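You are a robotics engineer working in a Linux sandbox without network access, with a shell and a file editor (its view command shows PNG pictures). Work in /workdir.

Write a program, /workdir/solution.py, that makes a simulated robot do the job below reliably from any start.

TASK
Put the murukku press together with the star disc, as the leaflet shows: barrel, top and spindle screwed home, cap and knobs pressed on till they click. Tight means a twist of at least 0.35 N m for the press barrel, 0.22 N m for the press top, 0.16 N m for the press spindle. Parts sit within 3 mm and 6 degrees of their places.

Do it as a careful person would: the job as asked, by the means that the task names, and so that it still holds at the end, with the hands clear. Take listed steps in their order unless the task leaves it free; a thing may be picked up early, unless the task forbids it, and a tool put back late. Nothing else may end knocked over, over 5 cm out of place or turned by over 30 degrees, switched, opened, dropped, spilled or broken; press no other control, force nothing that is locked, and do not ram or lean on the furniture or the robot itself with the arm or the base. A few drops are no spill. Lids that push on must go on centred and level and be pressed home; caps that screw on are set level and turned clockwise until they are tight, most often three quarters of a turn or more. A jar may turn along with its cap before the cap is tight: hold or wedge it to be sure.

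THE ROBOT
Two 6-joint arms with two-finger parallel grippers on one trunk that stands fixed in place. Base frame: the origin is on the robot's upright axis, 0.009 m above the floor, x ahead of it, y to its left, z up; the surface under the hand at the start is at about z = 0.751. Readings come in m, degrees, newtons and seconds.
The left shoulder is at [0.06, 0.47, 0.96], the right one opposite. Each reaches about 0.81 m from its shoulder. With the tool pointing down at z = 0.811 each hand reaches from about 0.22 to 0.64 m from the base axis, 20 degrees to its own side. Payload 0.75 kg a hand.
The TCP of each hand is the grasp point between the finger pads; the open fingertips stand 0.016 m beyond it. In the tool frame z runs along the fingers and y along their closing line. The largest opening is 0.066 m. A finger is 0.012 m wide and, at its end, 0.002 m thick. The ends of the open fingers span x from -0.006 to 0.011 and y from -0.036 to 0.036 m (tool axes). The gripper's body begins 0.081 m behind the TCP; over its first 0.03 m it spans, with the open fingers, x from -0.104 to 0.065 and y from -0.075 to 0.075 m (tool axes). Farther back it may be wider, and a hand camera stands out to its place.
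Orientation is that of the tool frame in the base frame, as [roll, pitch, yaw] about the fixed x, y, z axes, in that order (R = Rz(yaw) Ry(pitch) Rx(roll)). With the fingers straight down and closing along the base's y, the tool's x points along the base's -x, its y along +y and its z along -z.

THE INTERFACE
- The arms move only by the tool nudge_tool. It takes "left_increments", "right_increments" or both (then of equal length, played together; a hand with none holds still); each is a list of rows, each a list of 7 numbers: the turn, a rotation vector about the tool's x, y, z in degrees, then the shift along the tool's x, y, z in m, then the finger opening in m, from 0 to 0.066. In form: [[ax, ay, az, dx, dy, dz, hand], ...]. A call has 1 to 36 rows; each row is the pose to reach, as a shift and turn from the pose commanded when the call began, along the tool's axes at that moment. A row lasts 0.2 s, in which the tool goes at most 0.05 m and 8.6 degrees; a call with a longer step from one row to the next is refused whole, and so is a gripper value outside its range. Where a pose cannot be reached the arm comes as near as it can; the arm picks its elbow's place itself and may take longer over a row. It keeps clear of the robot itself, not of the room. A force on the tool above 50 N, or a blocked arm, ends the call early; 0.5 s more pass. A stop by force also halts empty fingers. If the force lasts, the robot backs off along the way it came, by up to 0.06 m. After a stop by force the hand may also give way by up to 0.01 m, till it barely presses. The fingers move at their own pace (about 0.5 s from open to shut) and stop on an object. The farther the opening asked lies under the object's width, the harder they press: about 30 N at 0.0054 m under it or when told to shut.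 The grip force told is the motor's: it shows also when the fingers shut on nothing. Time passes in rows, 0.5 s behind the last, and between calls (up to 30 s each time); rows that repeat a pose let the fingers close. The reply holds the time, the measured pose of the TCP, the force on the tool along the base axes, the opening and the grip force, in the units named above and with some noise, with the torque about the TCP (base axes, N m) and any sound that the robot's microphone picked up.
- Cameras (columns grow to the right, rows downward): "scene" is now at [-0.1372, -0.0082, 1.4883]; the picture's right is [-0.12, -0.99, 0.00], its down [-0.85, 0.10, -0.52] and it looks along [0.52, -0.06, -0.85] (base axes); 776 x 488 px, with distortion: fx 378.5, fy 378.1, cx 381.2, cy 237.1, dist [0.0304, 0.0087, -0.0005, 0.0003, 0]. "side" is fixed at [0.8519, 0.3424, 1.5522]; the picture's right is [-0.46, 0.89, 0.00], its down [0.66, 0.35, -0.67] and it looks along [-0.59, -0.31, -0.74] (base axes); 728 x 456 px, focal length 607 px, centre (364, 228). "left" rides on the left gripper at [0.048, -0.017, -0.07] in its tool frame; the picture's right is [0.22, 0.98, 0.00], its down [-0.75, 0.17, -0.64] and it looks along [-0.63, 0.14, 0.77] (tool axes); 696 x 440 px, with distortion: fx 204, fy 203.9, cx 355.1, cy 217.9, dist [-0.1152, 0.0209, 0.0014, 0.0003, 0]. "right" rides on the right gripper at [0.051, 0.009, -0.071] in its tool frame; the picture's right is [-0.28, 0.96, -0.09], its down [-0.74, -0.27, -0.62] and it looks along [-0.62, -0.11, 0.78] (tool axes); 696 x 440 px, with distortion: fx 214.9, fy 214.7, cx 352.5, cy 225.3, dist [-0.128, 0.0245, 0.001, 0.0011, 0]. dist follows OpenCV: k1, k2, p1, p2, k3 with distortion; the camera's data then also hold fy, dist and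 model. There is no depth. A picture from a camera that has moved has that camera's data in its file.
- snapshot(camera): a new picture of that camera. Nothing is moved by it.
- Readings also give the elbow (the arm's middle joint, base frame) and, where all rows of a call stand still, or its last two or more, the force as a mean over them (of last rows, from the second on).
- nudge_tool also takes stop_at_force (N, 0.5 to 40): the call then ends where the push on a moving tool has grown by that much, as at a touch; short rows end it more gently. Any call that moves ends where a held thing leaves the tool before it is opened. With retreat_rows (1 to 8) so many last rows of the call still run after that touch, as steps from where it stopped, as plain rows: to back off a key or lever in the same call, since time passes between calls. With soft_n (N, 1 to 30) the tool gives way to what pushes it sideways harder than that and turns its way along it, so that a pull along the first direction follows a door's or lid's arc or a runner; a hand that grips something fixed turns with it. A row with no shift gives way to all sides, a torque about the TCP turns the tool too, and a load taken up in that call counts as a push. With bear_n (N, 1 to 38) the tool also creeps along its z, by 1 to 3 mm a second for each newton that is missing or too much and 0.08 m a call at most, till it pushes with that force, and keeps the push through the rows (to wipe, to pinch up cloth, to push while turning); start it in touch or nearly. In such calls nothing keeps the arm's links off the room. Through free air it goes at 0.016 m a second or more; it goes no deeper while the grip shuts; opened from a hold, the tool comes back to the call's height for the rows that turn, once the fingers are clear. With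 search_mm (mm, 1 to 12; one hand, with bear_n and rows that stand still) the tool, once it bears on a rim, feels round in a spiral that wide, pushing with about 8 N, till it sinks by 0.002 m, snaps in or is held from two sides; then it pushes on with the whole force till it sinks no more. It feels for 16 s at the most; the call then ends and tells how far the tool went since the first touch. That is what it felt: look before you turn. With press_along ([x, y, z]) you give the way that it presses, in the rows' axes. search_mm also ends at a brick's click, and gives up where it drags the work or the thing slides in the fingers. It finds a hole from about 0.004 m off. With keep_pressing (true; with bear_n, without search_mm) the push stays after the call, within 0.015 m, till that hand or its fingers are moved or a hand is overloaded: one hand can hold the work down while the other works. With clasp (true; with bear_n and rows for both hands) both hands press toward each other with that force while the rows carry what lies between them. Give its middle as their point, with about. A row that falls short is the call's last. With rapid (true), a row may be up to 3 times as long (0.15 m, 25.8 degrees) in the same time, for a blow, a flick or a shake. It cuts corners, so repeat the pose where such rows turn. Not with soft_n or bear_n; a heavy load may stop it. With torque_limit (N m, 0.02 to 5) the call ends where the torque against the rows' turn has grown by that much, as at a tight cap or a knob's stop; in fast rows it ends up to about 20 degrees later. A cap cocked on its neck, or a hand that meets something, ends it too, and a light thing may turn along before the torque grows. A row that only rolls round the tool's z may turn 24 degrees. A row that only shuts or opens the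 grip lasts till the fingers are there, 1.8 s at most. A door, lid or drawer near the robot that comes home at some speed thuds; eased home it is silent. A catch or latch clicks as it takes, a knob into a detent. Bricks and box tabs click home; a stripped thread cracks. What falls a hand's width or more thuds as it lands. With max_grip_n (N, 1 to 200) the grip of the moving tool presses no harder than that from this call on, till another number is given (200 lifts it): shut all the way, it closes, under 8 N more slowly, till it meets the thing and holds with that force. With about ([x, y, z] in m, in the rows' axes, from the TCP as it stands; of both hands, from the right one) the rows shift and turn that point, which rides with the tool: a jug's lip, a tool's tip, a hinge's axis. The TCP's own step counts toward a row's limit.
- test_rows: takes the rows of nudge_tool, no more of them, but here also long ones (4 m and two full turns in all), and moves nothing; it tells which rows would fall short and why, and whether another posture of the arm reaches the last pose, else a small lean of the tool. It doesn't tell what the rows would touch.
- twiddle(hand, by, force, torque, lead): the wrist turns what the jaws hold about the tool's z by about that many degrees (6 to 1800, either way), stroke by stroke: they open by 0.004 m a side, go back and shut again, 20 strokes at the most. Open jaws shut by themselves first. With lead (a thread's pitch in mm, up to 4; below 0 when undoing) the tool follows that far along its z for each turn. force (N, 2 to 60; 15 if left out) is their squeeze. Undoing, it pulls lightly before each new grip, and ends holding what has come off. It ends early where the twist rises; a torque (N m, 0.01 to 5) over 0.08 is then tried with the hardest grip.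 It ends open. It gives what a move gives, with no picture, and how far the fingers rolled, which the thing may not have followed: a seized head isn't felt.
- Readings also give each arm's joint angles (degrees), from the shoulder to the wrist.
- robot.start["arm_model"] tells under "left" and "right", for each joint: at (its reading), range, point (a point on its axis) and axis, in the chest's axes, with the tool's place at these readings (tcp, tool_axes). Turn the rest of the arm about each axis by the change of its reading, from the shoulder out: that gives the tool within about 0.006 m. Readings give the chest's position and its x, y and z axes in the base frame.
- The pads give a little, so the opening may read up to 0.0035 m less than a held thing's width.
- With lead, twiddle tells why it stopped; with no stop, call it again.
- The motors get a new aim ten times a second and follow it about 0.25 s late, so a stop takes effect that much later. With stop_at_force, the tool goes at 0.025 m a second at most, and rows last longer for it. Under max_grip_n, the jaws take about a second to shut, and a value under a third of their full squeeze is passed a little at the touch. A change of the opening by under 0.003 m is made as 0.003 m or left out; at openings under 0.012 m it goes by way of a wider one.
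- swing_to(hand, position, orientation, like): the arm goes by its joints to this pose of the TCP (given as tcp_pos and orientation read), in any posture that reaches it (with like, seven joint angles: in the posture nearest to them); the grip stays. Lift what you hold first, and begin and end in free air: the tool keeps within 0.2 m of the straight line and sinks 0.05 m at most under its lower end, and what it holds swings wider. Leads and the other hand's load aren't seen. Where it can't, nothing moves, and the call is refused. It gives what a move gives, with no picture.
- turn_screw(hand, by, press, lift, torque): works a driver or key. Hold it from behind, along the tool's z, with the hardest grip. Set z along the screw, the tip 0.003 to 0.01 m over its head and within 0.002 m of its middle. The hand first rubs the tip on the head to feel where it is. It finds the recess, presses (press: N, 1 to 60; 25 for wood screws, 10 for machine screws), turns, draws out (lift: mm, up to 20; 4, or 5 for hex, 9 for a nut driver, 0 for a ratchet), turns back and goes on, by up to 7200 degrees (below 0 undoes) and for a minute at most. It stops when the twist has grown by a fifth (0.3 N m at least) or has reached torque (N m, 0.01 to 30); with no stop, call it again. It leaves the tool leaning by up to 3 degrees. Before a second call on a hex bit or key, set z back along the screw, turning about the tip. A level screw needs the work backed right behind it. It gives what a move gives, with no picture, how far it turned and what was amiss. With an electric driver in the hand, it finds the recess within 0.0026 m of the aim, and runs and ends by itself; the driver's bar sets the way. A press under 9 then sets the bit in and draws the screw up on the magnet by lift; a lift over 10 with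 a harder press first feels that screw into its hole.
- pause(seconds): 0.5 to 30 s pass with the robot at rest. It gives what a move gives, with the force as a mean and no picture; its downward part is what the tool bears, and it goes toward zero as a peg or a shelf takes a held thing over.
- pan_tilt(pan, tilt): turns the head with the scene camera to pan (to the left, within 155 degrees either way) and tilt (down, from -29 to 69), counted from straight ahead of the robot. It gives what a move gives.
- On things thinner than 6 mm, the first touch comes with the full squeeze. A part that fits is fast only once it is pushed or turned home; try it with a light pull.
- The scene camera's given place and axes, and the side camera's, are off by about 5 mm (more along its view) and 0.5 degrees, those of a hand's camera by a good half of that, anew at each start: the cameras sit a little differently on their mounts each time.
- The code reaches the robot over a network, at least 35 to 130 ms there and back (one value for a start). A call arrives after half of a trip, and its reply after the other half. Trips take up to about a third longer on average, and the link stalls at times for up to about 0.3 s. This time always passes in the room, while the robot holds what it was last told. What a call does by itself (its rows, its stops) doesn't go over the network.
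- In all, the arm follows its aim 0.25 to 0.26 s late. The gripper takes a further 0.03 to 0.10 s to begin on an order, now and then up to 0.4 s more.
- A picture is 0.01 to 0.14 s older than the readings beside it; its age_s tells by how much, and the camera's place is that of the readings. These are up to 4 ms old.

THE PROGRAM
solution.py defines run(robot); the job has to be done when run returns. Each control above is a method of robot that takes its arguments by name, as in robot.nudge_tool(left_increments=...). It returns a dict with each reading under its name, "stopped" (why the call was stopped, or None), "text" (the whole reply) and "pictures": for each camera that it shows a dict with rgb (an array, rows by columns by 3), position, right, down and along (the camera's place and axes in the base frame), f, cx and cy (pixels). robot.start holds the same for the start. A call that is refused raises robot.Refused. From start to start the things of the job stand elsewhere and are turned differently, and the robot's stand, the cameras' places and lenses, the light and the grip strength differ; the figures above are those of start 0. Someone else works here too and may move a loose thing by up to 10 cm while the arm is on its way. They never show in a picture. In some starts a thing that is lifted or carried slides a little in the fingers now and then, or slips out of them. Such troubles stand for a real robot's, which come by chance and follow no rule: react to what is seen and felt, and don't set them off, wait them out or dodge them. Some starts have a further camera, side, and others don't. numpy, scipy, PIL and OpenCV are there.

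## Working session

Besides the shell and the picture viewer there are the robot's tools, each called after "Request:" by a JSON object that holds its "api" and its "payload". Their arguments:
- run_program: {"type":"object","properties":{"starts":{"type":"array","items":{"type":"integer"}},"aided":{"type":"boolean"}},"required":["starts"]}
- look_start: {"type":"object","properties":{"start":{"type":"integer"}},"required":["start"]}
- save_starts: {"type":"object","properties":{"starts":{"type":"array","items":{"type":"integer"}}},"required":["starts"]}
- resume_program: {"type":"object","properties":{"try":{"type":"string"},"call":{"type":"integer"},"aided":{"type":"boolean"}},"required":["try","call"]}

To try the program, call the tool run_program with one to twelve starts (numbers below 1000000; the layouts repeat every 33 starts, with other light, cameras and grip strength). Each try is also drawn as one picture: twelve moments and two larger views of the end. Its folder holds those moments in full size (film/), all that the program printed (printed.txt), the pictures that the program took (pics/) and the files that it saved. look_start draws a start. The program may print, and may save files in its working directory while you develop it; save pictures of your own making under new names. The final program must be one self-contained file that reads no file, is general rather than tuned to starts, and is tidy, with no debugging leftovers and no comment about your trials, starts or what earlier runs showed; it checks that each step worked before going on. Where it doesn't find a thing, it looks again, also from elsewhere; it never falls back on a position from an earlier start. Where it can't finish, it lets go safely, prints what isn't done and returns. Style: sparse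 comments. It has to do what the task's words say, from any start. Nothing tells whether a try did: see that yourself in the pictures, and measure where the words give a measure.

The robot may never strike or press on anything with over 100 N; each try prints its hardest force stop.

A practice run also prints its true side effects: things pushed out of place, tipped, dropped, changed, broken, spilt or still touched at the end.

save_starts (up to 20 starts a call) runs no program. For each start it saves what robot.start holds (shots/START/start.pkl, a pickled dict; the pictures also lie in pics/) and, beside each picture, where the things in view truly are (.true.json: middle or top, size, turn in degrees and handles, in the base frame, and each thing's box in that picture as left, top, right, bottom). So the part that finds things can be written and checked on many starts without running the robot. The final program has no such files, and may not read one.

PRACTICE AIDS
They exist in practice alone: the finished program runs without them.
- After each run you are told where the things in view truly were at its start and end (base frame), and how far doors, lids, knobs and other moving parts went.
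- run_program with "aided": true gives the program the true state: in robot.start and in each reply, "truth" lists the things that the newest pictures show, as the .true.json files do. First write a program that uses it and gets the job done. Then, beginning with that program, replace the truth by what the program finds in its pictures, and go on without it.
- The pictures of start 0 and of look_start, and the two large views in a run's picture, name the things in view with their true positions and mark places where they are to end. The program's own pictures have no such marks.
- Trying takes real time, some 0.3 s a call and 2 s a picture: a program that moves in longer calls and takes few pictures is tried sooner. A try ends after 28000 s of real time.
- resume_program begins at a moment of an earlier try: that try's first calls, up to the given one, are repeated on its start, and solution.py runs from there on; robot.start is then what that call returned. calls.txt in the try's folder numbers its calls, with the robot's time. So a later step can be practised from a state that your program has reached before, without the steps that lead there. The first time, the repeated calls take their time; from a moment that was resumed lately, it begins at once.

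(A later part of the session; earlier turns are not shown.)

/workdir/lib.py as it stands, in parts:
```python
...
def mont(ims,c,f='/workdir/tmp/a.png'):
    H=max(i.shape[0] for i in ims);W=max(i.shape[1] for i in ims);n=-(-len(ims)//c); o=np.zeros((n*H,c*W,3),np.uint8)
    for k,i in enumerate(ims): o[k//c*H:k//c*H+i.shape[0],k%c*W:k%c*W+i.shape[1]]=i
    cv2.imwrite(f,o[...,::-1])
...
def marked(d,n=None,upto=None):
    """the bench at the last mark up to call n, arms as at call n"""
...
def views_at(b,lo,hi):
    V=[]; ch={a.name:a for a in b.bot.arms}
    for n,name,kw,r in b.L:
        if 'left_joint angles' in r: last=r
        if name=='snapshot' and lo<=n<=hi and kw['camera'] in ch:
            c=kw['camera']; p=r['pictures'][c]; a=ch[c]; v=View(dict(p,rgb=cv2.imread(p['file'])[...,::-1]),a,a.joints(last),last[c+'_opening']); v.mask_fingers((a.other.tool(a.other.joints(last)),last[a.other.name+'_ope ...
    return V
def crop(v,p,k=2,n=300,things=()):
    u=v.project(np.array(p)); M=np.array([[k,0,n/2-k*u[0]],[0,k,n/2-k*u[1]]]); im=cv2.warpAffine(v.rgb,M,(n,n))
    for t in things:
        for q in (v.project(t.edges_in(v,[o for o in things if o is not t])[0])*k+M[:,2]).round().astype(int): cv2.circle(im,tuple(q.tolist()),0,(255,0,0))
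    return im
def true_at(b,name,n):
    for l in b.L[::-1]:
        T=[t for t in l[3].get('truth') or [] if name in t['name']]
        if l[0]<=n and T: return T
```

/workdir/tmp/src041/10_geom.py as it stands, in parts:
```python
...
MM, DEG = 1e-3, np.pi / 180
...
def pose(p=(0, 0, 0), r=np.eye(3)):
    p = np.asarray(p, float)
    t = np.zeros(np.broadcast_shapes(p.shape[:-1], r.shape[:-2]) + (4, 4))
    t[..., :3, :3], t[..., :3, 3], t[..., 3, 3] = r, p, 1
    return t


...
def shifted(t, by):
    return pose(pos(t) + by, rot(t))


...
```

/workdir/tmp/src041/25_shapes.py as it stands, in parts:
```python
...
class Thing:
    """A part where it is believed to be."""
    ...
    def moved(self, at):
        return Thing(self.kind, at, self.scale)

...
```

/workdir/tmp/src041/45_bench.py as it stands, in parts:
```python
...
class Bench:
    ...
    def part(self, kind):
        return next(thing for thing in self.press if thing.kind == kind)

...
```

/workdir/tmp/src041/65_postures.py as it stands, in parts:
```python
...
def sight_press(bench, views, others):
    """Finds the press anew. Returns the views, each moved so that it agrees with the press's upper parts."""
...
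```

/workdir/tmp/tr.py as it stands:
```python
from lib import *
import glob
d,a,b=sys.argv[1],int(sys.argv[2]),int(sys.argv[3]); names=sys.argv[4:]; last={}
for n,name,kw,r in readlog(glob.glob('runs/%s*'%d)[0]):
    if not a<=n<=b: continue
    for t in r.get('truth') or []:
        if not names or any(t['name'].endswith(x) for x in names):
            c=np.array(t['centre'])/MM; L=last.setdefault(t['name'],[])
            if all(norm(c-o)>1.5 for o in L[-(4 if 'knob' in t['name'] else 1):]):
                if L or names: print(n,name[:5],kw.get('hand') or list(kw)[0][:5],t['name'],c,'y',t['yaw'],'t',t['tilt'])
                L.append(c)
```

Request:
{"api": "run_program", "payload": {"starts": [33,34,35,36,38,39,48,50,51,70,76,79], "aided": true}}

```text
start 33: the program ran to its end; ended at 1408 s after 905 calls; force stops 0; side effects: none; picture: runs/041_start33/film.png
truly, at the start (base frame, m): press stand middle [0.413, -0.03, 0.79], turned -84.0 degrees; star disc middle [0.329, 0.19, 0.77], turned -84.0 degrees; press piston middle [0.389, 0.383, 0.788], turned 20.0 degrees; cross handle middle [0.466, -0.204, 0.772], turned 30.0 degrees; press barrel middle [0.428, 0.273, 0.797], turned -17.0 degrees; press top middle [0.448, 0.1, 0.776], turned -23.0 degrees; press spindle middle [0.305, -0.073, 0.761], turned 165.0 degrees; spindle cap middle [0.331, -0.365, 0.757], turned 45.0 degrees; wooden knob middle [0.489, -0.323, 0.771], turned -129.0 degrees; wooden knob middle [0.428, -0.299, 0.771], turned 114.0 degrees; ribbon disc middle [0.332, 0.107, 0.77], turned -92.0 degrees; disc board middle [0.387, 0.187, 0.76], turned -92.0 degrees; pinhole disc middle [0.336, 0.27, 0.77], turned -92.0 degrees; spindle board middle [0.417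, -0.233, 0.77], turned -94.0 degrees; murukku leaflet middle [0.6, 0.104, 0.884], turned -90.0 degrees
truly, at the end (base frame, m): press stand middle [0.408, -0.03, 0.79], turned -144.0 degrees; star disc middle [0.409, -0.031, 0.817], turned -131.0 degrees; press piston middle [0.408, -0.03, 0.855], turned -109.0 degrees; cross handle middle [0.408, -0.03, 0.966], turned 7.0 degrees; press barrel middle [0.408, -0.03, 0.856], turned 35.0 degrees; press top middle [0.408, -0.03, 0.898], turned 106.0 degrees; press spindle middle [0.408, -0.03, 0.932], turned 71.0 degrees; spindle cap middle [0.408, -0.03, 0.972], turned -172.0 degrees; wooden knob middle [0.355, -0.037, 0.977], turned -166.0 degrees; wooden knob middle [0.461, -0.024, 0.977], turned -103.0 degrees; press lever middle [0.455, 0.697, 0.819], turned to -0.0 degrees (shut 0.0, open 140.0); press plate middle [0.429, 0.674, 0.785], turned to -0.0 degrees (shut 0.0, open 112.0); puri press middle [0.428, 0.674, 0.785], turned -51.0 degrees; pinhole disc middle [0.336, 0.27, 0.77], turned -92.0 degrees; bottle cap middle [0.564, -0.515, 0.769], turned -14.0 degrees; spindle board middle [0.417, -0.233, 0.771], turned -94.0 degrees
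truly, parts that move: press lever turns from 0 (shut) to 140 (open) degrees: -0 at the start, -0 to -0 on the way, -0 at the end; press plate turns from 0 (shut) to 112 (open) degrees: -0 at the start, -0 to -0 on the way, -0 at the end
disc: dropped for practice

start 34: the program ran to its end; ended at 885 s after 664 calls; force stops 0; side effects: mp barrel on the floor; picture: runs/041_start34/film.png
truly, at the start (base frame, m): press stand middle [0.407, 0.057, 0.798], turned -95.0 degrees; star disc middle [0.378, 0.277, 0.775], turned 87.0 degrees; press piston middle [0.468, 0.286, 0.803], turned -93.0 degrees; cross handle middle [0.42, -0.091, 0.779], turned 39.0 degrees; press barrel middle [0.472, 0.386, 0.789], turned 31.0 degrees; press top middle [0.472, 0.199, 0.782], turned 104.0 degrees; press spindle middle [0.377, -0.28, 0.774], turned -163.0 degrees; spindle cap middle [0.461, -0.318, 0.764], turned 63.0 degrees; wooden knob middle [0.474, -0.25, 0.778], turned 82.0 degrees; wooden knob middle [0.347, -0.046, 0.778], turned 152.0 degrees; spindle board middle [0.415, -0.163, 0.777], turned -99.0 degrees; ribbon disc middle [0.368, 0.204, 0.774], turned -95.0 degrees; disc board middle [0.423, 0.273, 0.765], turned -95.0 degrees; pinhole disc middle [0.383, 0.352, 0.775], turned -95.0 degrees; murukku leaflet middle [0.624, 0.166, 0.89], turned -92.0 degrees
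truly, at the end (base frame, m): press stand middle [0.407, 0.057, 0.798], turned -95.0 degrees; star disc middle [0.407, 0.057, 0.826], turned 140.0 degrees; press piston middle [0.468, 0.286, 0.803], turned -93.0 degrees; cross handle middle [0.42, -0.091, 0.779], turned 39.0 degrees; press barrel middle [0.248, 0.66, 0.026], turned 113.0 degrees; press top middle [0.472, 0.199, 0.782], turned 104.0 degrees; press spindle middle [0.377, -0.28, 0.774], turned -163.0 degrees; spindle cap middle [0.461, -0.318, 0.764], turned 63.0 degrees; wooden knob middle [0.474, -0.25, 0.778], turned 82.0 degrees; wooden knob middle [0.347, -0.046, 0.778], turned 152.0 degrees; pinhole disc middle [0.383, 0.352, 0.775], turned -95.0 degrees; press lever middle [0.496, 0.713, 0.825], turned to -0.0 degrees (shut 0.0, open 140.0); bottle cap middle [0.562, -0.451, 0.776], turned -56.0 degrees; disc board middle [0.424, 0.273, 0.765], turned -95.0 degrees; press plate middle [0.473, 0.739, 0.791], turned to -0.0 degrees (shut 0.0, open 112.0); puri press middle [0.473, 0.74, 0.791], turned -140.0 degrees
truly, parts that move: press lever turns from 0 (shut) to 140 (open) degrees: -0 at the start, -0 to -0 on the way, -0 at the end; press plate turns from 0 (shut) to 112 (open) degrees: -0 at the start, -0 to -0 on the way, -0 at the end
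disc: dropped for practice
barrel: it is not to be seen
barrel: it is not to be seen
barrel: it is not to be seen
barrel: it is not to be seen
barrel: it is not to be seen
barrel: it is not to be seen
barrel: it is not to be seen

start 35: the program ran to its end; ended at 1794 s after 1133 calls; force stops 1, the hardest at 51 N; side effects: none; picture: runs/041_start35/film.png
truly, at the start (base frame, m): press stand middle [0.43, 0.033, 0.804], turned -79.0 degrees; star disc middle [0.346, 0.22, 0.786], turned -72.0 degrees; press piston middle [0.436, 0.278, 0.811], turned 55.0 degrees; cross handle middle [0.559, -0.28, 0.786], turned -8.0 degrees; press barrel middle [0.369, 0.418, 0.793], turned 108.0 degrees; press top middle [0.445, 0.168, 0.791], turned -19.0 degrees; press spindle middle [0.441, -0.358, 0.776], turned 177.0 degrees; spindle cap middle [0.344, -0.042, 0.772], turned 151.0 degrees; wooden knob middle [0.332, 0.068, 0.778], turned -146.0 degrees; wooden knob middle [0.561, -0.172, 0.786], turned -122.0 degrees; pinhole disc middle [0.334, 0.288, 0.786], turned -80.0 degrees; disc board middle [0.393, 0.225, 0.776], turned -80.0 degrees; ribbon disc middle [0.359, 0.145, 0.786], turned -80.0 degrees; murukku leaflet middle [0.607, 0.163, 0.899], turned -81.0 degrees; spindle board middle [0.483, -0.198, 0.785], turned -92.0 degrees; press lever middle [0.396, 0.69, 0.834], turned to -0.0 degrees (shut 0.0, open 140.0)
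truly, at the end (base frame, m): press stand middle [0.424, 0.009, 0.804], turned 179.0 degrees; star disc middle [0.424, 0.01, 0.83], turned 66.0 degrees; press piston middle [0.424, 0.009, 0.867], turned -89.0 degrees; cross handle middle [0.424, 0.009, 0.975], turned 33.0 degrees; press barrel middle [0.424, 0.009, 0.869], turned 133.0 degrees; press top middle [0.424, 0.009, 0.909], turned 14.0 degrees; press spindle middle [0.424, 0.009, 0.943], turned -142.0 degrees; spindle cap middle [0.424, 0.009, 0.982], turned -154.0 degrees; wooden knob middle [0.467, 0.038, 0.987], turned 84.0 degrees; wooden knob middle [0.38, -0.019, 0.987], turned -142.0 degrees; press lever middle [0.396, 0.69, 0.834], turned to -0.0 degrees (shut 0.0, open 140.0); press plate middle [0.361, 0.685, 0.8], turned to -0.0 degrees (shut 0.0, open 112.0); puri press middle [0.36, 0.686, 0.8], turned -83.0 degrees; pinhole disc middle [0.334, 0.288, 0.786], turned -80.0 degrees; disc board middle [0.393, 0.225, 0.776], turned -80.0 degrees
truly, parts that move: press lever turns from 0 (shut) to 140 (open) degrees: -0 at the start, -0 to -0 on the way, -0 at the end; press plate turns from 0 (shut) to 112 (open) degrees: -0 at the start, -0 to -0 on the way, -0 at the end
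piston: stopped in row 5 (left hand): the held thing left the tool; the commanded pose is now the measured one

start 36: the program ran to its end; ended at 1919 s after 1307 calls; force stops 0; side effects: none; picture: runs/041_start36/film.png
truly, at the start (base frame, m): press stand middle [0.42, -0.053, 0.804], turned -89.0 degrees; star disc middle [0.381, 0.158, 0.783], turned 91.0 degrees; press piston middle [0.448, 0.165, 0.81], turned 83.0 degrees; cross handle middle [0.465, -0.248, 0.786], turned -30.0 degrees; press barrel middle [0.498, 0.309, 0.793], turned 56.0 degrees; press top middle [0.461, 0.077, 0.79], turned -162.0 degrees; press spindle middle [0.479, -0.205, 0.784], turned -115.0 degrees; spindle cap middle [0.308, 0.021, 0.772], turned 123.0 degrees; wooden knob middle [0.27, -0.35, 0.782], turned 179.0 degrees; wooden knob middle [0.316, -0.413, 0.777], turned -75.0 degrees; ribbon disc middle [0.377, 0.091, 0.783], turned -95.0 degrees; pinhole disc middle [0.389, 0.236, 0.783], turned -95.0 degrees; disc board middle [0.43, 0.16, 0.774], turned -95.0 degrees; spindle board middle [0.401, -0.283, 0.785], turned -100.0 degrees; murukku leaflet middle [0.618, 0.046, 0.899], turned -95.0 degrees
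truly, at the end (base frame, m): press stand middle [0.413, -0.05, 0.804], turned 134.0 degrees; star disc middle [0.413, -0.05, 0.832], turned -130.0 degrees; press piston middle [0.413, -0.049, 0.87], turned -48.0 degrees; cross handle middle [0.413, -0.05, 0.981], turned 41.0 degrees; press barrel middle [0.413, -0.05, 0.871], turned 144.0 degrees; press top middle [0.413, -0.05, 0.913], turned 12.0 degrees; press spindle middle [0.413, -0.05, 0.947], turned -137.0 degrees; spindle cap middle [0.413, -0.05, 0.988], turned 148.0 degrees; wooden knob middle [0.373, -0.085, 0.993], turned 92.0 degrees; wooden knob middle [0.453, -0.015, 0.993], turned -58.0 degrees; press lever middle [0.539, 0.612, 0.833], turned to -0.0 degrees (shut 0.0, open 140.0); press plate middle [0.505, 0.62, 0.799], turned to -0.0 degrees (shut 0.0, open 112.0); bottle cap middle [0.515, -0.559, 0.784], turned 13.0 degrees; puri press middle [0.505, 0.622, 0.8], turned -107.0 degrees; spindle board middle [0.381, -0.295, 0.785], turned -96.0 degrees; pinhole disc middle [0.389, 0.236, 0.783], turned -95.0 degrees
truly, parts that move: press lever turns from 0 (shut) to 140 (open) degrees: -0 at the start, -0 to -0 on the way, -0 at the end; press plate turns from 0 (shut) to 112 (open) degrees: -0 at the start, -0 to -0 on the way, -0 at the end
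barrel: it does not go in
handle: it does not sit in its place

start 38: the program ran to its end; ended at 1511 s after 1013 calls; force stops 0; side effects: none; picture: runs/041_start38/film.png
truly, at the start (base frame, m): press stand middle [0.455, -0.081, 0.803], turned -90.0 degrees; star disc middle [0.38, 0.11, 0.786], turned 83.0 degrees; press piston middle [0.475, 0.105, 0.809], turned 77.0 degrees; cross handle middle [0.626, -0.398, 0.778], turned 94.0 degrees; press barrel middle [0.492, 0.273, 0.793], turned -130.0 degrees; press top middle [0.464, 0.042, 0.79], turned 127.0 degrees; press spindle middle [0.361, -0.123, 0.776], turned -132.0 degrees; spindle cap middle [0.354, -0.046, 0.773], turned -21.0 degrees; wooden knob middle [0.363, -0.245, 0.778], turned -52.0 degrees; wooden knob middle [0.507, -0.192, 0.778], turned 112.0 degrees; ribbon disc middle [0.386, 0.036, 0.786], turned -82.0 degrees; pinhole disc middle [0.364, 0.182, 0.786], turned -82.0 degrees; disc board middle [0.423, 0.116, 0.776], turned -82.0 degrees; spindle board middle [0.487, -0.323, 0.785], turned -86.0 degrees; murukku leaflet middle [0.632, 0.047, 0.9], turned -82.0 degrees
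truly, at the end (base frame, m): press stand middle [0.449, -0.084, 0.803], turned -143.0 degrees; star disc middle [0.45, -0.084, 0.829], turned 16.0 degrees; press piston middle [0.449, -0.083, 0.864], turned -19.0 degrees; cross handle middle [0.449, -0.084, 0.968], turned 5.0 degrees; press barrel middle [0.449, -0.084, 0.865], turned 29.0 degrees; press top middle [0.449, -0.084, 0.904], turned 15.0 degrees; press spindle middle [0.449, -0.084, 0.936], turned -175.0 degrees; spindle cap middle [0.449, -0.084, 0.973], turned 15.0 degrees; wooden knob middle [0.399, -0.088, 0.978], turned 131.0 degrees; wooden knob middle [0.499, -0.079, 0.978], turned -102.0 degrees; press lever middle [0.403, 0.603, 0.835], turned to -0.0 degrees (shut 0.0, open 140.0); press plate middle [0.387, 0.573, 0.8], turned to -0.0 degrees (shut 0.0, open 112.0); puri press middle [0.385, 0.573, 0.801], turned -30.0 degrees; spindle board middle [0.487, -0.323, 0.785], turned -86.0 degrees; pinhole disc middle [0.364, 0.182, 0.786], turned -82.0 degrees
truly, parts that move: press lever turns from 0 (shut) to 140 (open) degrees: -0 at the start, -0 to -0 on the way, -0 at the end; press plate turns from 0 (shut) to 112 (open) degrees: -0 at the start, -0 to -0 on the way, -0 at the end
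disc: dropped for practice

start 39: the program ran to its end; ended at 1429 s after 955 calls; force stops 1, the hardest at 50 N; side effects: none; picture: runs/041_start39/film.png
truly, at the start (base frame, m): press stand middle [0.423, 0.034, 0.793], turned -95.0 degrees; star disc middle [0.373, 0.252, 0.772], turned 77.0 degrees; press piston middle [0.491, 0.217, 0.798], turned 92.0 degrees; cross handle middle [0.42, -0.31, 0.774], turned 94.0 degrees; press barrel middle [0.5, 0.3, 0.8], turned 1.0 degrees; press top middle [0.453, 0.168, 0.778], turned -162.0 degrees; press spindle middle [0.312, -0.15, 0.77], turned -141.0 degrees; spindle cap middle [0.31, 0.224, 0.76], turned 15.0 degrees; wooden knob middle [0.515, -0.274, 0.766], turned -180.0 degrees; wooden knob middle [0.282, -0.307, 0.766], turned -142.0 degrees; spindle board middle [0.392, -0.187, 0.773], turned -96.0 degrees; ribbon disc middle [0.369, 0.167, 0.772], turned -95.0 degrees; disc board middle [0.429, 0.243, 0.762], turned -95.0 degrees; pinhole disc middle [0.383, 0.328, 0.772], turned -95.0 degrees; murukku leaflet middle [0.617, 0.128, 0.887], turned -95.0 degrees
truly, at the end (base frame, m): press stand middle [0.422, 0.038, 0.793], turned -157.0 degrees; star disc middle [0.422, 0.036, 0.82], turned -100.0 degrees; press piston middle [0.422, 0.038, 0.858], turned 73.0 degrees; cross handle middle [0.422, 0.038, 0.969], turned 63.0 degrees; press barrel middle [0.422, 0.038, 0.859], turned -125.0 degrees; press top middle [0.422, 0.038, 0.901], turned -126.0 degrees; press spindle middle [0.422, 0.038, 0.935], turned -119.0 degrees; spindle cap middle [0.422, 0.038, 0.975], turned 135.0 degrees; wooden knob middle [0.446, 0.085, 0.981], turned -169.0 degrees; wooden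 knob middle [0.397, -0.01, 0.981], turned 136.0 degrees; pinhole disc middle [0.383, 0.328, 0.772], turned -95.0 degrees; bottle cap middle [0.521, -0.49, 0.772], turned -13.0 degrees; press lever middle [0.534, 0.685, 0.822], turned to -0.0 degrees (shut 0.0, open 140.0); press plate middle [0.499, 0.691, 0.788], turned to -0.0 degrees (shut 0.0, open 112.0); puri press middle [0.499, 0.693, 0.788], turned -102.0 degrees; disc board middle [0.429, 0.243, 0.762], turned -95.0 degrees
truly, parts that move: press lever turns from 0 (shut) to 140 (open) degrees: -0 at the start, -0 to -0 on the way, -0 at the end; press plate turns from 0 (shut) to 112 (open) degrees: -0 at the start, -0 to -0 on the way, -0 at the end
disc: dropped for practice

start 48: the program ran to its end; ended at 1331 s after 822 calls; force stops 0; side effects: none; picture: runs/041_start48/film.png
truly, at the start (base frame, m): press stand middle [0.409, -0.154, 0.801], turned -87.0 degrees; star disc middle [0.374, 0.053, 0.783], turned 108.0 degrees; press piston middle [0.405, 0.226, 0.799], turned 112.0 degrees; cross handle middle [0.302, -0.479, 0.776], turned -79.0 degrees; press barrel middle [0.479, 0.114, 0.808], turned -179.0 degrees; press top middle [0.457, -0.02, 0.788], turned -171.0 degrees; press spindle middle [0.443, -0.28, 0.78], turned 48.0 degrees; spindle cap middle [0.398, -0.345, 0.778], turned -20.0 degrees; wooden knob middle [0.304, -0.275, 0.776], turned -91.0 degrees; wooden knob middle [0.345, -0.569, 0.775], turned -104.0 degrees; ribbon disc middle [0.371, -0.029, 0.783], turned -90.0 degrees; pinhole disc middle [0.372, 0.135, 0.783], turned -90.0 degrees; disc board middle [0.42, 0.053, 0.773], turned -90.0 degrees; murukku leaflet middle [0.617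, -0.051, 0.897], turned -91.0 degrees; spindle board middle [0.426, -0.378, 0.783], turned -98.0 degrees
truly, at the end (base frame, m): press stand middle [0.407, -0.156, 0.801], turned -133.0 degrees; star disc middle [0.407, -0.157, 0.827], turned 70.0 degrees; press piston middle [0.407, -0.156, 0.862], turned 18.0 degrees; cross handle middle [0.407, -0.156, 0.967], turned 161.0 degrees; press barrel middle [0.407, -0.156, 0.864], turned -57.0 degrees; press top middle [0.407, -0.156, 0.903], turned -33.0 degrees; press spindle middle [0.407, -0.156, 0.935], turned 42.0 degrees; spindle cap middle [0.407, -0.156, 0.973], turned -66.0 degrees; wooden knob middle [0.359, -0.14, 0.978], turned -166.0 degrees; wooden knob middle [0.455, -0.172, 0.978], turned 75.0 degrees; press lever middle [0.489, 0.507, 0.832], turned to -0.0 degrees (shut 0.0, open 140.0); press plate middle [0.455, 0.516, 0.798], turned to -0.0 degrees (shut 0.0, open 112.0); puri press middle [0.454, 0.517, 0.799], turned -106.0 degrees; spindle board middle [0.426, -0.378, 0.783], turned -98.0 degrees; bottle cap middle [0.563, -0.651, 0.783], turned -38.0 degrees
truly, parts that move: press lever turns from 0 (shut) to 140 (open) degrees: -0 at the start, -0 to -0 on the way, -0 at the end; press plate turns from 0 (shut) to 112 (open) degrees: -0 at the start, -0 to -0 on the way, -0 at the end

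start 50: the program ran to its end; ended at 1985 s after 1296 calls; force stops 1, the hardest at 53 N; side effects: none; picture: runs/041_start50/film.png
truly, at the start (base frame, m): press stand middle [0.516, -0.059, 0.806], turned -69.0 degrees; star disc middle [0.405, 0.146, 0.787], turned 113.0 degrees; press piston middle [0.502, 0.098, 0.812], turned 91.0 degrees; cross handle middle [0.516, -0.383, 0.789], turned 39.0 degrees; press barrel middle [0.5, 0.324, 0.795], turned -60.0 degrees; press top middle [0.346, 0.301, 0.785], turned 22.0 degrees; press spindle middle [0.746, -0.232, 0.779], turned 140.0 degrees; spindle cap middle [0.519, -0.32, 0.783], turned -26.0 degrees; wooden knob middle [0.467, -0.295, 0.783], turned -150.0 degrees; wooden knob middle [0.689, -0.312, 0.78], turned -85.0 degrees; ribbon disc middle [0.426, 0.067, 0.787], turned -75.0 degrees; pinhole disc middle [0.388, 0.215, 0.787], turned -75.0 degrees; disc board middle [0.452, 0.153, 0.777], turned -75.0 degrees; murukku leaflet middle [0.667, 0.108, 0.902], turned -75.0 degrees; spindle board middle [0.559, -0.282, 0.788], turned -83.0 degrees
truly, at the end (base frame, m): press stand middle [0.513, -0.069, 0.806], turned -124.0 degrees; star disc middle [0.513, -0.069, 0.832], turned 48.0 degrees; press piston middle [0.513, -0.068, 0.868], turned 18.0 degrees; cross handle middle [0.513, -0.069, 0.974], turned 16.0 degrees; press barrel middle [0.513, -0.069, 0.869], turned 36.0 degrees; press top middle [0.513, -0.069, 0.91], turned -77.0 degrees; press spindle middle [0.513, -0.069, 0.942], turned 15.0 degrees; spindle cap middle [0.513, -0.069, 0.98], turned -33.0 degrees; wooden knob middle [0.562, -0.055, 0.985], turned -114.0 degrees; wooden knob middle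 [0.464, -0.082, 0.985], turned -125.0 degrees; press lever middle [0.388, 0.58, 0.837], turned to -0.0 degrees (shut 0.0, open 140.0); press plate middle [0.359, 0.599, 0.803], turned to -0.0 degrees (shut 0.0, open 112.0); puri press middle [0.359, 0.6, 0.803], turned -125.0 degrees; pinhole disc middle [0.39, 0.217, 0.787], turned -76.0 degrees
truly, parts that move: press lever turns from 0 (shut) to 140 (open) degrees: -0 at the start, -0 to -0 on the way, -0 at the end; press plate turns from 0 (shut) to 112 (open) degrees: -0 at the start, -0 to -0 on the way, -0 at the end
disc: dropped for practice
cap: it is held so that it cannot be put in place
cap: it did not click

start 51: the program ran to its end; ended at 2432 s after 1703 calls; force stops 0; side effects: mp cap is still touched; picture: runs/041_start51/film.png
truly, at the start (base frame, m): press stand middle [0.428, -0.11, 0.8], turned -93.0 degrees; star disc middle [0.379, 0.115, 0.781], turned 82.0 degrees; press piston middle [0.476, 0.133, 0.806], turned 6.0 degrees; cross handle middle [0.507, -0.403, 0.782], turned -150.0 degrees; press barrel middle [0.475, 0.281, 0.789], turned -45.0 degrees; press top middle [0.467, 0.054, 0.786], turned -90.0 degrees; press spindle middle [0.532, -0.324, 0.775], turned 47.0 degrees; spindle cap middle [0.394, -0.486, 0.768], turned -33.0 degrees; wooden knob middle [0.323, -0.142, 0.774], turned 55.0 degrees; wooden knob middle [0.356, -0.328, 0.781], turned 148.0 degrees; ribbon disc middle [0.379, 0.045, 0.781], turned -88.0 degrees; pinhole disc middle [0.373, 0.19, 0.781], turned -88.0 degrees; disc board middle [0.427, 0.119, 0.771], turned -88.0 degrees; spindle board middle [0.429, -0.321, 0.781], turned -78.0 degrees; murukku leaflet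 middle [0.627, 0.024, 0.895], turned -88.0 degrees
truly, at the end (base frame, m): press stand middle [0.431, -0.138, 0.8], turned -143.0 degrees; star disc middle [0.431, -0.138, 0.826], turned 62.0 degrees; press piston middle [0.431, -0.138, 0.863], turned 8.0 degrees; cross handle middle [0.431, -0.138, 0.97], turned -175.0 degrees; press barrel middle [0.431, -0.138, 0.864], turned -89.0 degrees; press top middle [0.431, -0.138, 0.904], turned 48.0 degrees; press spindle middle [0.431, -0.138, 0.937], turned 5.0 degrees; spindle cap middle [0.431, -0.14, 0.983], turned -103.0 degrees; wooden knob middle [0.323, -0.142, 0.774], turned 55.0 degrees; wooden knob middle [0.357, -0.328, 0.781], turned 68.0 degrees; ribbon disc middle [0.378, 0.045, 0.781], turned -88.0 degrees; murukku leaflet middle [0.627, 0.024, 0.895], turned -88.0 degrees; disc board middle [0.427, 0.119, 0.771], turned -88.0 degrees; spindle board middle [0.429, -0.323, 0.781], turned -78.0 degrees; pinhole disc middle [0.373, 0.19, 0.781], turned -88.0 degrees; big kneading bowl middle [0.79, -0.283, 0.819], turned -88.0 degrees
truly, parts that move: press lever turns from 0 (shut) to 140 (open) degrees: -0 at the start, -0 to -0 on the way, -0 at the end; press plate turns from 0 (shut) to 112 (open) degrees: -0 at the start, -0 to -0 on the way, -0 at the end
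cap: it is not seen on the press
cap: it is held so that it cannot be put in place
cap: it keeps slipping in the fingers
cap: it does not go in
cap: stopped (right hand): the held thing left the tool; the commanded pose is now the measured one
cap: it does not go in
cap: it does not go in

start 70: the program ran to its end; ended at 2338 s after 1827 calls; force stops 0; side effects: none; picture: runs/041_start70/film.png
truly, at the start (base frame, m): press stand middle [0.511, -0.148, 0.803], turned -79.0 degrees; star disc middle [0.422, 0.064, 0.783], turned 106.0 degrees; press piston middle [0.487, 0.082, 0.809], turned 101.0 degrees; cross handle middle [0.516, -0.405, 0.784], turned 167.0 degrees; press barrel middle [0.477, 0.156, 0.8], turned 101.0 degrees; press top middle [0.537, -0.005, 0.789], turned 39.0 degrees; press spindle middle [0.443, -0.357, 0.78], turned -158.0 degrees; spindle cap middle [0.555, -0.524, 0.77], turned -141.0 degrees; wooden knob middle [0.494, -0.353, 0.788], turned 158.0 degrees; wooden knob middle [0.482, -0.318, 0.784], turned -77.0 degrees; pinhole disc middle [0.412, 0.148, 0.783], turned -83.0 degrees; spindle board middle [0.537, -0.356, 0.783], turned -74.0 degrees; ribbon disc middle [0.431, -0.015, 0.783], turned -83.0 degrees; disc board middle [0.469, 0.072, 0.773], turned -83.0 degrees; murukku leaflet middle [0.686, 0.012, 0.897], turned -82.0 degrees
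truly, at the end (base frame, m): press stand middle [0.507, -0.15, 0.803], turned -130.0 degrees; star disc middle [0.505, -0.148, 0.83], turned 23.0 degrees; press piston middle [0.507, -0.149, 0.868], turned 31.0 degrees; cross handle middle [0.507, -0.15, 0.98], turned -157.0 degrees; press barrel middle [0.507, -0.15, 0.869], turned 29.0 degrees; press top middle [0.507, -0.15, 0.912], turned 19.0 degrees; press spindle middle [0.507, -0.15, 0.946], turned 84.0 degrees; spindle cap middle [0.58, -0.203, 0.77], turned 109.0 degrees; wooden knob middle [0.498, -0.348, 0.788], turned 158.0 degrees; wooden knob middle [0.485, -0.316, 0.784], turned -77.0 degrees; ribbon disc middle [0.446, -0.034, 0.783], turned -77.0 degrees; murukku leaflet middle [0.686, 0.012, 0.897], turned -82.0 degrees; spindle board middle [0.54, -0.354, 0.783], turned -74.0 degrees; disc board middle [0.48, 0.052, 0.773], turned -82.0 degrees; pinhole disc middle [0.421, 0.128, 0.783], turned -82.0 degrees; big kneading bowl middle [0.882, -0.275, 0.821], turned -82.0 degrees
truly, parts that move: press lever turns from 0 (shut) to 140 (open) degrees: -0 at the start, -0 to -0 on the way, -0 at the end; press plate turns from 0 (shut) to 112 (open) degrees: -0 at the start, -0 to -0 on the way, -0 at the end
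disc: dropped for practice
cap: it does not go in
cap: it does not go in
cap: it does not go in
cap: it does not go in
cap: it does not go in
cap: it keeps slipping in the fingers
cap: it is not seen on the press

start 76: the program ran to its end; ended at 1507 s after 984 calls; force stops 0; side effects: none; picture: runs/041_start76/film.png
truly, at the start (base frame, m): press stand middle [0.508, 0.049, 0.803], turned -98.0 degrees; star disc middle [0.4, 0.249, 0.785], turned -73.0 degrees; press piston middle [0.482, 0.266, 0.81], turned -87.0 degrees; cross handle middle [0.629, -0.203, 0.785], turned 6.0 degrees; press barrel middle [0.41, 0.414, 0.792], turned 4.0 degrees; press top middle [0.489, 0.2, 0.79], turned -130.0 degrees; press spindle middle [0.462, -0.269, 0.775], turned -94.0 degrees; spindle cap middle [0.513, -0.363, 0.771], turned 59.0 degrees; wooden knob middle [0.425, -0.114, 0.776], turned -3.0 degrees; wooden knob middle [0.558, -0.238, 0.785], turned -16.0 degrees; ribbon disc middle [0.422, 0.176, 0.785], turned -78.0 degrees; pinhole disc middle [0.389, 0.323, 0.785], turned -78.0 degrees; disc board middle [0.453, 0.259, 0.775], turned -78.0 degrees; murukku leaflet middle [0.666, 0.206, 0.898], turned -78.0 degrees; spindle board middle [0.556, -0.152, 0.784], turned -88.0 degrees
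truly, at the end (base frame, m): press stand middle [0.507, 0.049, 0.803], turned -100.0 degrees; star disc middle [0.507, 0.05, 0.829], turned -177.0 degrees; press piston middle [0.507, 0.05, 0.866], turned -37.0 degrees; cross handle middle [0.507, 0.049, 0.974], turned 16.0 degrees; press barrel middle [0.507, 0.049, 0.867], turned -60.0 degrees; press top middle [0.507, 0.049, 0.908], turned -20.0 degrees; press spindle middle [0.507, 0.049, 0.941], turned -43.0 degrees; spindle cap middle [0.507, 0.049, 0.98], turned 158.0 degrees; wooden knob middle [0.557, 0.064, 0.985], turned -113.0 degrees; wooden knob middle [0.457, 0.035, 0.985], turned -86.0 degrees; pinhole disc middle [0.389, 0.323, 0.785], turned -78.0 degrees; press lever middle [0.427, 0.717, 0.833], turned to -0.0 degrees (shut 0.0, open 140.0); press plate middle [0.393, 0.71, 0.799], turned to -0.0 degrees (shut 0.0, open 112.0); puri press middle [0.392, 0.711, 0.799], turned -80.0 degrees; disc board middle [0.453, 0.26, 0.775], turned -78.0 degrees
truly, parts that move: press lever turns from 0 (shut) to 140 (open) degrees: -0 at the start, -0 to -0 on the way, -0 at the end; press plate turns from 0 (shut) to 112 (open) degrees: -0 at the start, -0 to -0 on the way, -0 at the end

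start 79: the program ran to its end; ended at 1469 s after 963 calls; force stops 0; side effects: none; picture: runs/041_start79/film.png
truly, at the start (base frame, m): press stand middle [0.448, -0.121, 0.792], turned -107.0 degrees; star disc middle [0.428, 0.108, 0.772], turned -120.0 degrees; press piston middle [0.501, 0.1, 0.798], turned -48.0 degrees; cross handle middle [0.336, -0.459, 0.766], turned 173.0 degrees; press barrel middle [0.517, 0.179, 0.789], turned -170.0 degrees; press top middle [0.518, 0.038, 0.778], turned -177.0 degrees; press spindle middle [0.347, -0.088, 0.764], turned -168.0 degrees; spindle cap middle [0.511, -0.462, 0.761], turned -49.0 degrees; wooden knob middle [0.379, -0.268, 0.774], turned -123.0 degrees; wooden knob middle [0.3, -0.262, 0.766], turned -145.0 degrees; ribbon disc middle [0.417, 0.032, 0.772], turned -100.0 degrees; pinhole disc middle [0.442, 0.18, 0.772], turned -100.0 degrees; disc board middle [0.477, 0.098, 0.763], turned -100.0 degrees; spindle board middle [0.413, -0.323, 0.773], turned -90.0 degrees; murukku leaflet middle [0.654, -0.032, 0.887], turned -100.0 degrees; big kneading bowl middle [0.75, -0.366, 0.812], turned -100.0 degrees
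truly, at the end (base frame, m): press stand middle [0.442, -0.122, 0.792], turned 65.0 degrees; star disc middle [0.443, -0.122, 0.819], turned -59.0 degrees; press piston middle [0.442, -0.122, 0.856], turned -164.0 degrees; cross handle middle [0.442, -0.122, 0.964], turned 62.0 degrees; press barrel middle [0.442, -0.122, 0.857], turned 89.0 degrees; press top middle [0.442, -0.122, 0.898], turned -137.0 degrees; press spindle middle [0.442, -0.122, 0.931], turned -2.0 degrees; spindle cap middle [0.442, -0.122, 0.97], turned 61.0 degrees; wooden knob middle [0.418, -0.169, 0.975], turned -132.0 degrees; wooden knob middle [0.466, -0.076, 0.975], turned 169.0 degrees; spindle board middle [0.413, -0.323, 0.773], turned -90.0 degrees; bottle cap middle [0.508, -0.641, 0.773], turned -25.0 degrees; press plate middle [0.596, 0.555, 0.788], turned to -0.0 degrees (shut 0.0, open 112.0); press lever middle [0.629, 0.565, 0.822], turned to -0.0 degrees (shut 0.0, open 140.0); puri press middle [0.595, 0.556, 0.789], turned -75.0 degrees
truly, parts that move: press plate turns from 0 (shut) to 112 (open) degrees: -0 at the start, -0 to -0 on the way, -0 at the end; press lever turns from 0 (shut) to 140 (open) degrees: -0 at the start, -0 to -0 on the way, -0 at the end
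disc: stopped in row 6 (right hand): the held thing left the tool; the commanded pose is now the measured one
```

```bash
cd /workdir; ./py tmp/tr.py 041_start34 1 330 barrel 'star disc' 'disc board' | head -20; ./show 041_start70 'down\|   press\|twist\|stroke\|push' | sed -n '/==== cap/,$p' | head -42 | cut -c1-120
```

```text
1 swing left star disc [378. 277. 775.] y 87.0 t 0
1 swing left press barrel [472. 386. 789.] y 31.0 t 84
1 swing left disc board [423. 273. 765.] y -95.0 t 0
102 nudge left_ star disc [376. 278. 775.] y 87.0 t 1
103 nudge left_ star disc [378. 278. 818.] y 87.0 t 1
104 swing left star disc [401. 212. 845.] y 47.0 t 5
105 nudge left_ star disc [414. 214. 769.] y 48.0 t 7
105 nudge left_ press barrel [467. 396. 788.] y 110.0 t 86
106 nudge left_ press barrel [376. 513. 786.] y -50.0 t 93
107 nudge right press barrel [330. 556. 786.] y 140.0 t 93
108 nudge right press barrel [126. 594. 184.] y -95.0 t 58
109 swing right press barrel [203. 696.  34.] y 15.0 t 74
110 nudge left_ press barrel [246. 665.  26.] y 113.0 t 93
111 nudge left_ press barrel [248. 660.  26.] y 113.0 t 93
289 nudge left_ star disc [413. 215. 814.] y 48.0 t 7
290 swing left star disc [407.  58. 928.] y 163.0 t 7
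291 swing left star disc [407.  57. 869.] y 163.0 t 7
306 nudge left_ star disc [407.  57. 848.] y 140.0 t 0
309 nudge left_ star disc [406.  57. 845.] y 140.0 t 0
310 nudge left_ star disc [406.  57. 843.] y 140.0 t 0
==== cap
 grasp 1.09 right (7 17.6 3) 20 False
 likeliest 0 0.557 0.557 0.561 [ 0.2 0.2 -0.3]
 likeliest 0 0.615 0.615 0.62 [-0.9 -0.4 -0.4]
 at [-0.5 0.5 -0.5] 3.7
 grip 0.42
 watch left 0.185 22 90 55 0.414 1
 likeliest 1 0.476 0.571 0.549 [ 0.6 -0. 0.7]
 load 729 [-1.1 -0.1 22.6] 9.88 T [ 0 1 212] y-142 t0 S [ 507 -150] y-130
 watch left 0.23 10 -90 55 0.711 1
 likeliest 0 0.635 0.635 0.379 [-1.3 -0.3 1.6]
 load 742 [ 0.6 -0.5 22.8] 0.0505 T [ 0 0 213] y-171 t10 S [ 507 -150] y-130
 likeliest 0 0.624 0.624 0.617 [-0.9 -0.3 0.8]
 load 745 [ 0.1 -0.4 5.4] 0.336 T [ -2 0 196] y-171 t9 S [ 507 -150] y-130
 settled True [0.3 0.1 3.3]
 likeliest 0 0.446 0.446 0.444 [-1.8 -0.3 1.3]
 load 763 [ 3.9 -0.5 -5.9] 1.21 T [ -1 0 185] y-170 t11 S [ 507 -150] y-130
 likeliest 0 0.619 0.619 0.615 [ 1.6 0.2 -1.1]
 load 767 [-2.3 -0. 7.9] 0.0782 T [ -5 0 199] y-170 t10 S [ 507 -150] y-130
 settled True [-0.1 0.2 3.4]
 likeliest 0 0.454 0.454 0.457 [-2.1 -0.2 2.6]
 load 778 [ 5.2 -0.7 -6.7] 0.22 T [ -1 0 185] y-177 t10 S [ 507 -150] y-130
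 likeliest 0 0.574 0.574 0.553 [ 2.3 0.1 -2.3]
 load 782 [-4.5 -1.2 4.6] 0.42 T [ -7 0 196] y-177 t9 S [ 507 -150] y-130
 settled False [-0.2 1.2 4.2]
 likeliest 0 0.469 0.469 0.472 [-2. -0. 1.5]
 load 806 [ 4.3 -0. -5.9] 1.39 T [ -1 0 185] y-171 t11 S [ 507 -150] y-130
 likeliest 0 0.648 0.648 0.633 [ 1.9 -0.1 -2.1]
 load 810 [-2.1 -0.3 9.6] 0.233 T [ -4 0 200] y-171 t9 S [ 507 -150] y-130
 settled True [-0.3 0.4 3.3]
 likeliest 0 0.527 0.527 0.534 [-0.7 0.6 0.4]
 load 817 [ 0.7 1.9 -1.1] 1.03 T [ -2 2 190] y-172 t8 S [ 507 -150] y-130
 likeliest 0 0.627 0.627 0.619 [ 0.4 -0.5 0.1]
 load 821 [ 1.6 -1.6 10.1] 0.295 T [ -1 -1 201] y-173 t9 S [ 507 -150] y-130
 settled True [-0.4 -0.5 3.7]
 likeliest 0 0.555 0.555 0.553 [ 0.4 0.5 -0.8]
 load 829 [-0.5 -0.5 -1.3] 0.797 T [ -2 0 189] y-171 t10 S [ 507 -150] y-130
 likeliest 0 0.629 0.629 0.629 [-0.4 -0.5 1.1]
 load 833 [ 1.2 -0.8 5.8] 0.0137 T [ -1 0 197] y-171 t9 S [ 507 -150] y-130
 settled True [0.5 1.1 3.7]
 likeliest 0 0.5 0.5 0.503 [-0.2 0.1 -0.6]
 load 843 [ 1.4 0.7 -1.4] 1.23 T [ -1 1 189] y-171 t8 S [ 507 -150] y-130
```

```bash
cd /workdir; ./show 041_start51 'down\|   press\|twist\|stroke' | sed -n '/==== cap/,$p' | head -44 | cut -c1-120;  ./show 041_start50 'down\|   press\|twist\|stroke\|push' | sed -n '/==== cap/,$p' | head -24 | cut -c1-120
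```

```text
==== cap
 grasp 1.07 right (7 17.6 3) 20 False
 likeliest 0 0.593 0.593 0.592 [ 0. 0.1 -0.3]
 likeliest 0 0.644 0.644 0.647 [ 0. 0.2 -0.3]
 at [-0.5 0.1 0.2] 4.4
 grip 0.157
 watch left 0.155 10 -120 15 0.607 1
 likeliest 1 0.569 0.648 0.361 [ 0.6 0.5 -0.6]
 load 739 [-1.6 0.3 24. ] 3.18 T [ -2 0 207] y-136 t1 S [ 431 -138] y-143
 likeliest 1 0.475 0.56 0.56 [-0.2 0. 1.3]
 load 742 [0. 0.9 4.3] 5.33 T [ -1 0 188] y-135 t4 S [ 431 -138] y-143
 settled True [-0. -0.1 2.6]
 likeliest 1 0.396 0.432 0.432 [ 4.5 1.4 -7.6]
 load 753 [-6.2 0.8 -1.9] 5.32 T [ 0 0 178] y-134 t8 S [ 431 -138] y-143
 likeliest 1 0.449 0.522 0.522 [-4.4 -1.2 7. ]
 load 757 [ 7. -0. 2.1] 4.76 T [ 6 -1 186] y-134 t4 S [ 431 -138] y-143
 settled True [-0. -0.1 2.7]
 likeliest 1 0.41 0.44 0.44 [ 5.4 1. -8.8]
 load 774 [-8.3 -0.8 -0.6] 2.7 T [ -1 -1 178] y-129 t8 S [ 431 -138] y-143
 likeliest 0 0.61 0.61 0.583 [-6. -0.5 9. ]
 load 778 [8.9 0.5 1.1] 0.113 T [ 7 -1 185] y-130 t5 S [ 431 -138] y-143
 settled True [ 1. -0.1 2.7]
 likeliest 0 0.431 0.431 0.443 [ 0.6 0. -1.6]
 load 791 [-0.2 0.4 -4.5] 1.55 T [ 0 -1 178] y-128 t6 S [ 431 -138] y-143
 push 3 [0. 0. 0.] 3.3 
 push 7 [-0.4 -0.4 -0.2] 4.62 
 push 11 [-0.5 -0.1 -0.3] 7.95 
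 push 15 [-1.2 -1.1 -0.5] 11.2 
 push 19 [-1.4 -1.5 -0.7] 16.1 
 push 23 [-2.2 -1. -1.1] 21.2 
 push 27 [-2.2 -1.9 -2. ] 21.5 
 push 31 [-7.5 -1.9 -6.9] 24.4 
 likeliest 0 0.121 0.121 0.127 [-1. -0.9 -1.6]
 INSPECT 805 1.41 -2.29 1.48e-06 0.121 T [ 34 103 -29] y1 t90 S [ 431 -138] y-143
TROUBLE 805 it is not seen on the press T [ 34 103 -29] y1 t90 S [ 431 -138] y-143
 watch left 0.13 22 -30 15 0.00509 1
 watch right 0.13 22 60 55 2.41e-06 1
 likeliest 0 0.143 0.143 0.14 [-1.3 -0.1 -1.6]
 INSPECT 823 1.29 -2.23 1.48e-06 0.143 T [ 34 103 -29] y1 t90 S [ 431 -138] y-143
knob 0.588
stars (0.19 0.155)
FOUND True 901
 grasp 1.03 right (7 17.6 3) 30 False
 likeliest 0 0.41 0.41 0.417 [-0.5 0.4 -0.1]
==== cap
 grasp 1.15 right (7 17.6 3) 30 False
 likeliest 0 0.52 0.52 0.518 [ 0. 1. -0.4]
 likeliest 0 0.624 0.624 0.612 [ 0.4 0.4 -0.8]
 at [-0.5 0.3 0.4] 2.5
 grip 0.11
 watch left 0.155 22 90 55 0.167 1
 likeliest 6 0.48 0.563 0.409 [-0.5 -1.3 1.8]
 load 996 [ 3.2 1.8 22.4] 18.6 T [ -1 0 205] y-64 t0 S [513 -69] y-124
TROUBLE 998 it is held so that it cannot be put in place T [ -1 0 205] y-64 t0 S [513 -69] y-124
 grasp 1.55 right (7 17.6 3) 30 False
 likeliest 0 0.685 0.685 0.682 [-3.3 0.2 -0.5]
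 likeliest 0 0.757 0.757 0.766 [ 0.2 0. -0.3]
 at [ 0.1 -0.2 0.3] 3.1
 grip 0.11
 watch left 0.155 22 90 55 0.183 1
 likeliest 1 0.483 0.508 0.369 [-0.2 -0.6 0.1]
 load 1033 [ 0.4 -1.2 24. ] 5.03 T [ 0 -1 206] y-32 t0 S [513 -69] y-124
 likeliest 0 0.501 0.501 0.502 [ 0.5 0.4 -0.7]
 load 1036 [-0.6 0.9 5.8] 0.0978 T [ -1 1 187] y-33 t5 S [513 -69] y-124
 settled True [ 0. -0.2 2.9]
 likeliest 1 0.449 0.476 0.476 [-0.2 -0.1 -0.6]
 load 1046 [ 0.1 0.2 -5.2] 4.29 T [ 0 0 176] y-33 t6 S [513 -69] y-124
 likeliest 0 0.571 0.571 0.579 [-0.1 -0.4 1.2]
```

```bash
cd /workdir; cat > tmp/c1.py <<'E'
from lib import *
ims=[]
for d,n in [('041_start70',729),('041_start70',763),('041_start50',996),('041_start50',1033),('041_start51',742),('041_start51',753)]:
    b=marked(d,n); V=views_at(b,n-2,n); c=true_at(b,'spindle cap',n)[0]; s=true_at(b,'press spindle',n)[0]
    mid=b.part('spindle').middle+np.array(c['centre'])-s['centre']
    cap=Thing('cap',pose(),b.scale); cap=cap.moved(pose(mid-cap.middle)); V=sight_press(b,V,[cap])
    mid=b.part('spindle').middle+np.array(c['centre'])-s['centre']; cap=cap.moved(shifted(cap.at,mid-cap.middle))
    print(d,n,'%.3f'%b.scale,np.array(c['size'])/MM/b.scale,c['tilt'],[v.chain.name for v in V])
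    for v in V: ims+=[crop(v,mid,5 if v.chain.name=='right' else 7,300),crop(v,mid,5 if v.chain.name=='right' else 7,300,[cap,b.part('spindle'),b.part('handle')])]
mont([cv2.resize(i,(250,250)) if 0 else i for i in ims[:24]],6)
E
./py tmp/c1.py
```

```text
041_start70 729 1.010 [17.82 17.82 11.88] 0 ['left', 'right']
041_start70 763 1.010 [17.82 17.82 11.88] 11 ['left', 'right']
041_start50 996 0.960 [17.72 17.72 12.5 ] 0 ['left', 'right']
041_start50 1033 0.960 [17.72 17.72 12.5 ] 0 ['left', 'right']
041_start51 742 0.974 [18.48 18.48 12.32] 4 ['left', 'right']
041_start51 753 0.974 [18.48 18.48 12.32] 8 ['left', 'right']
```

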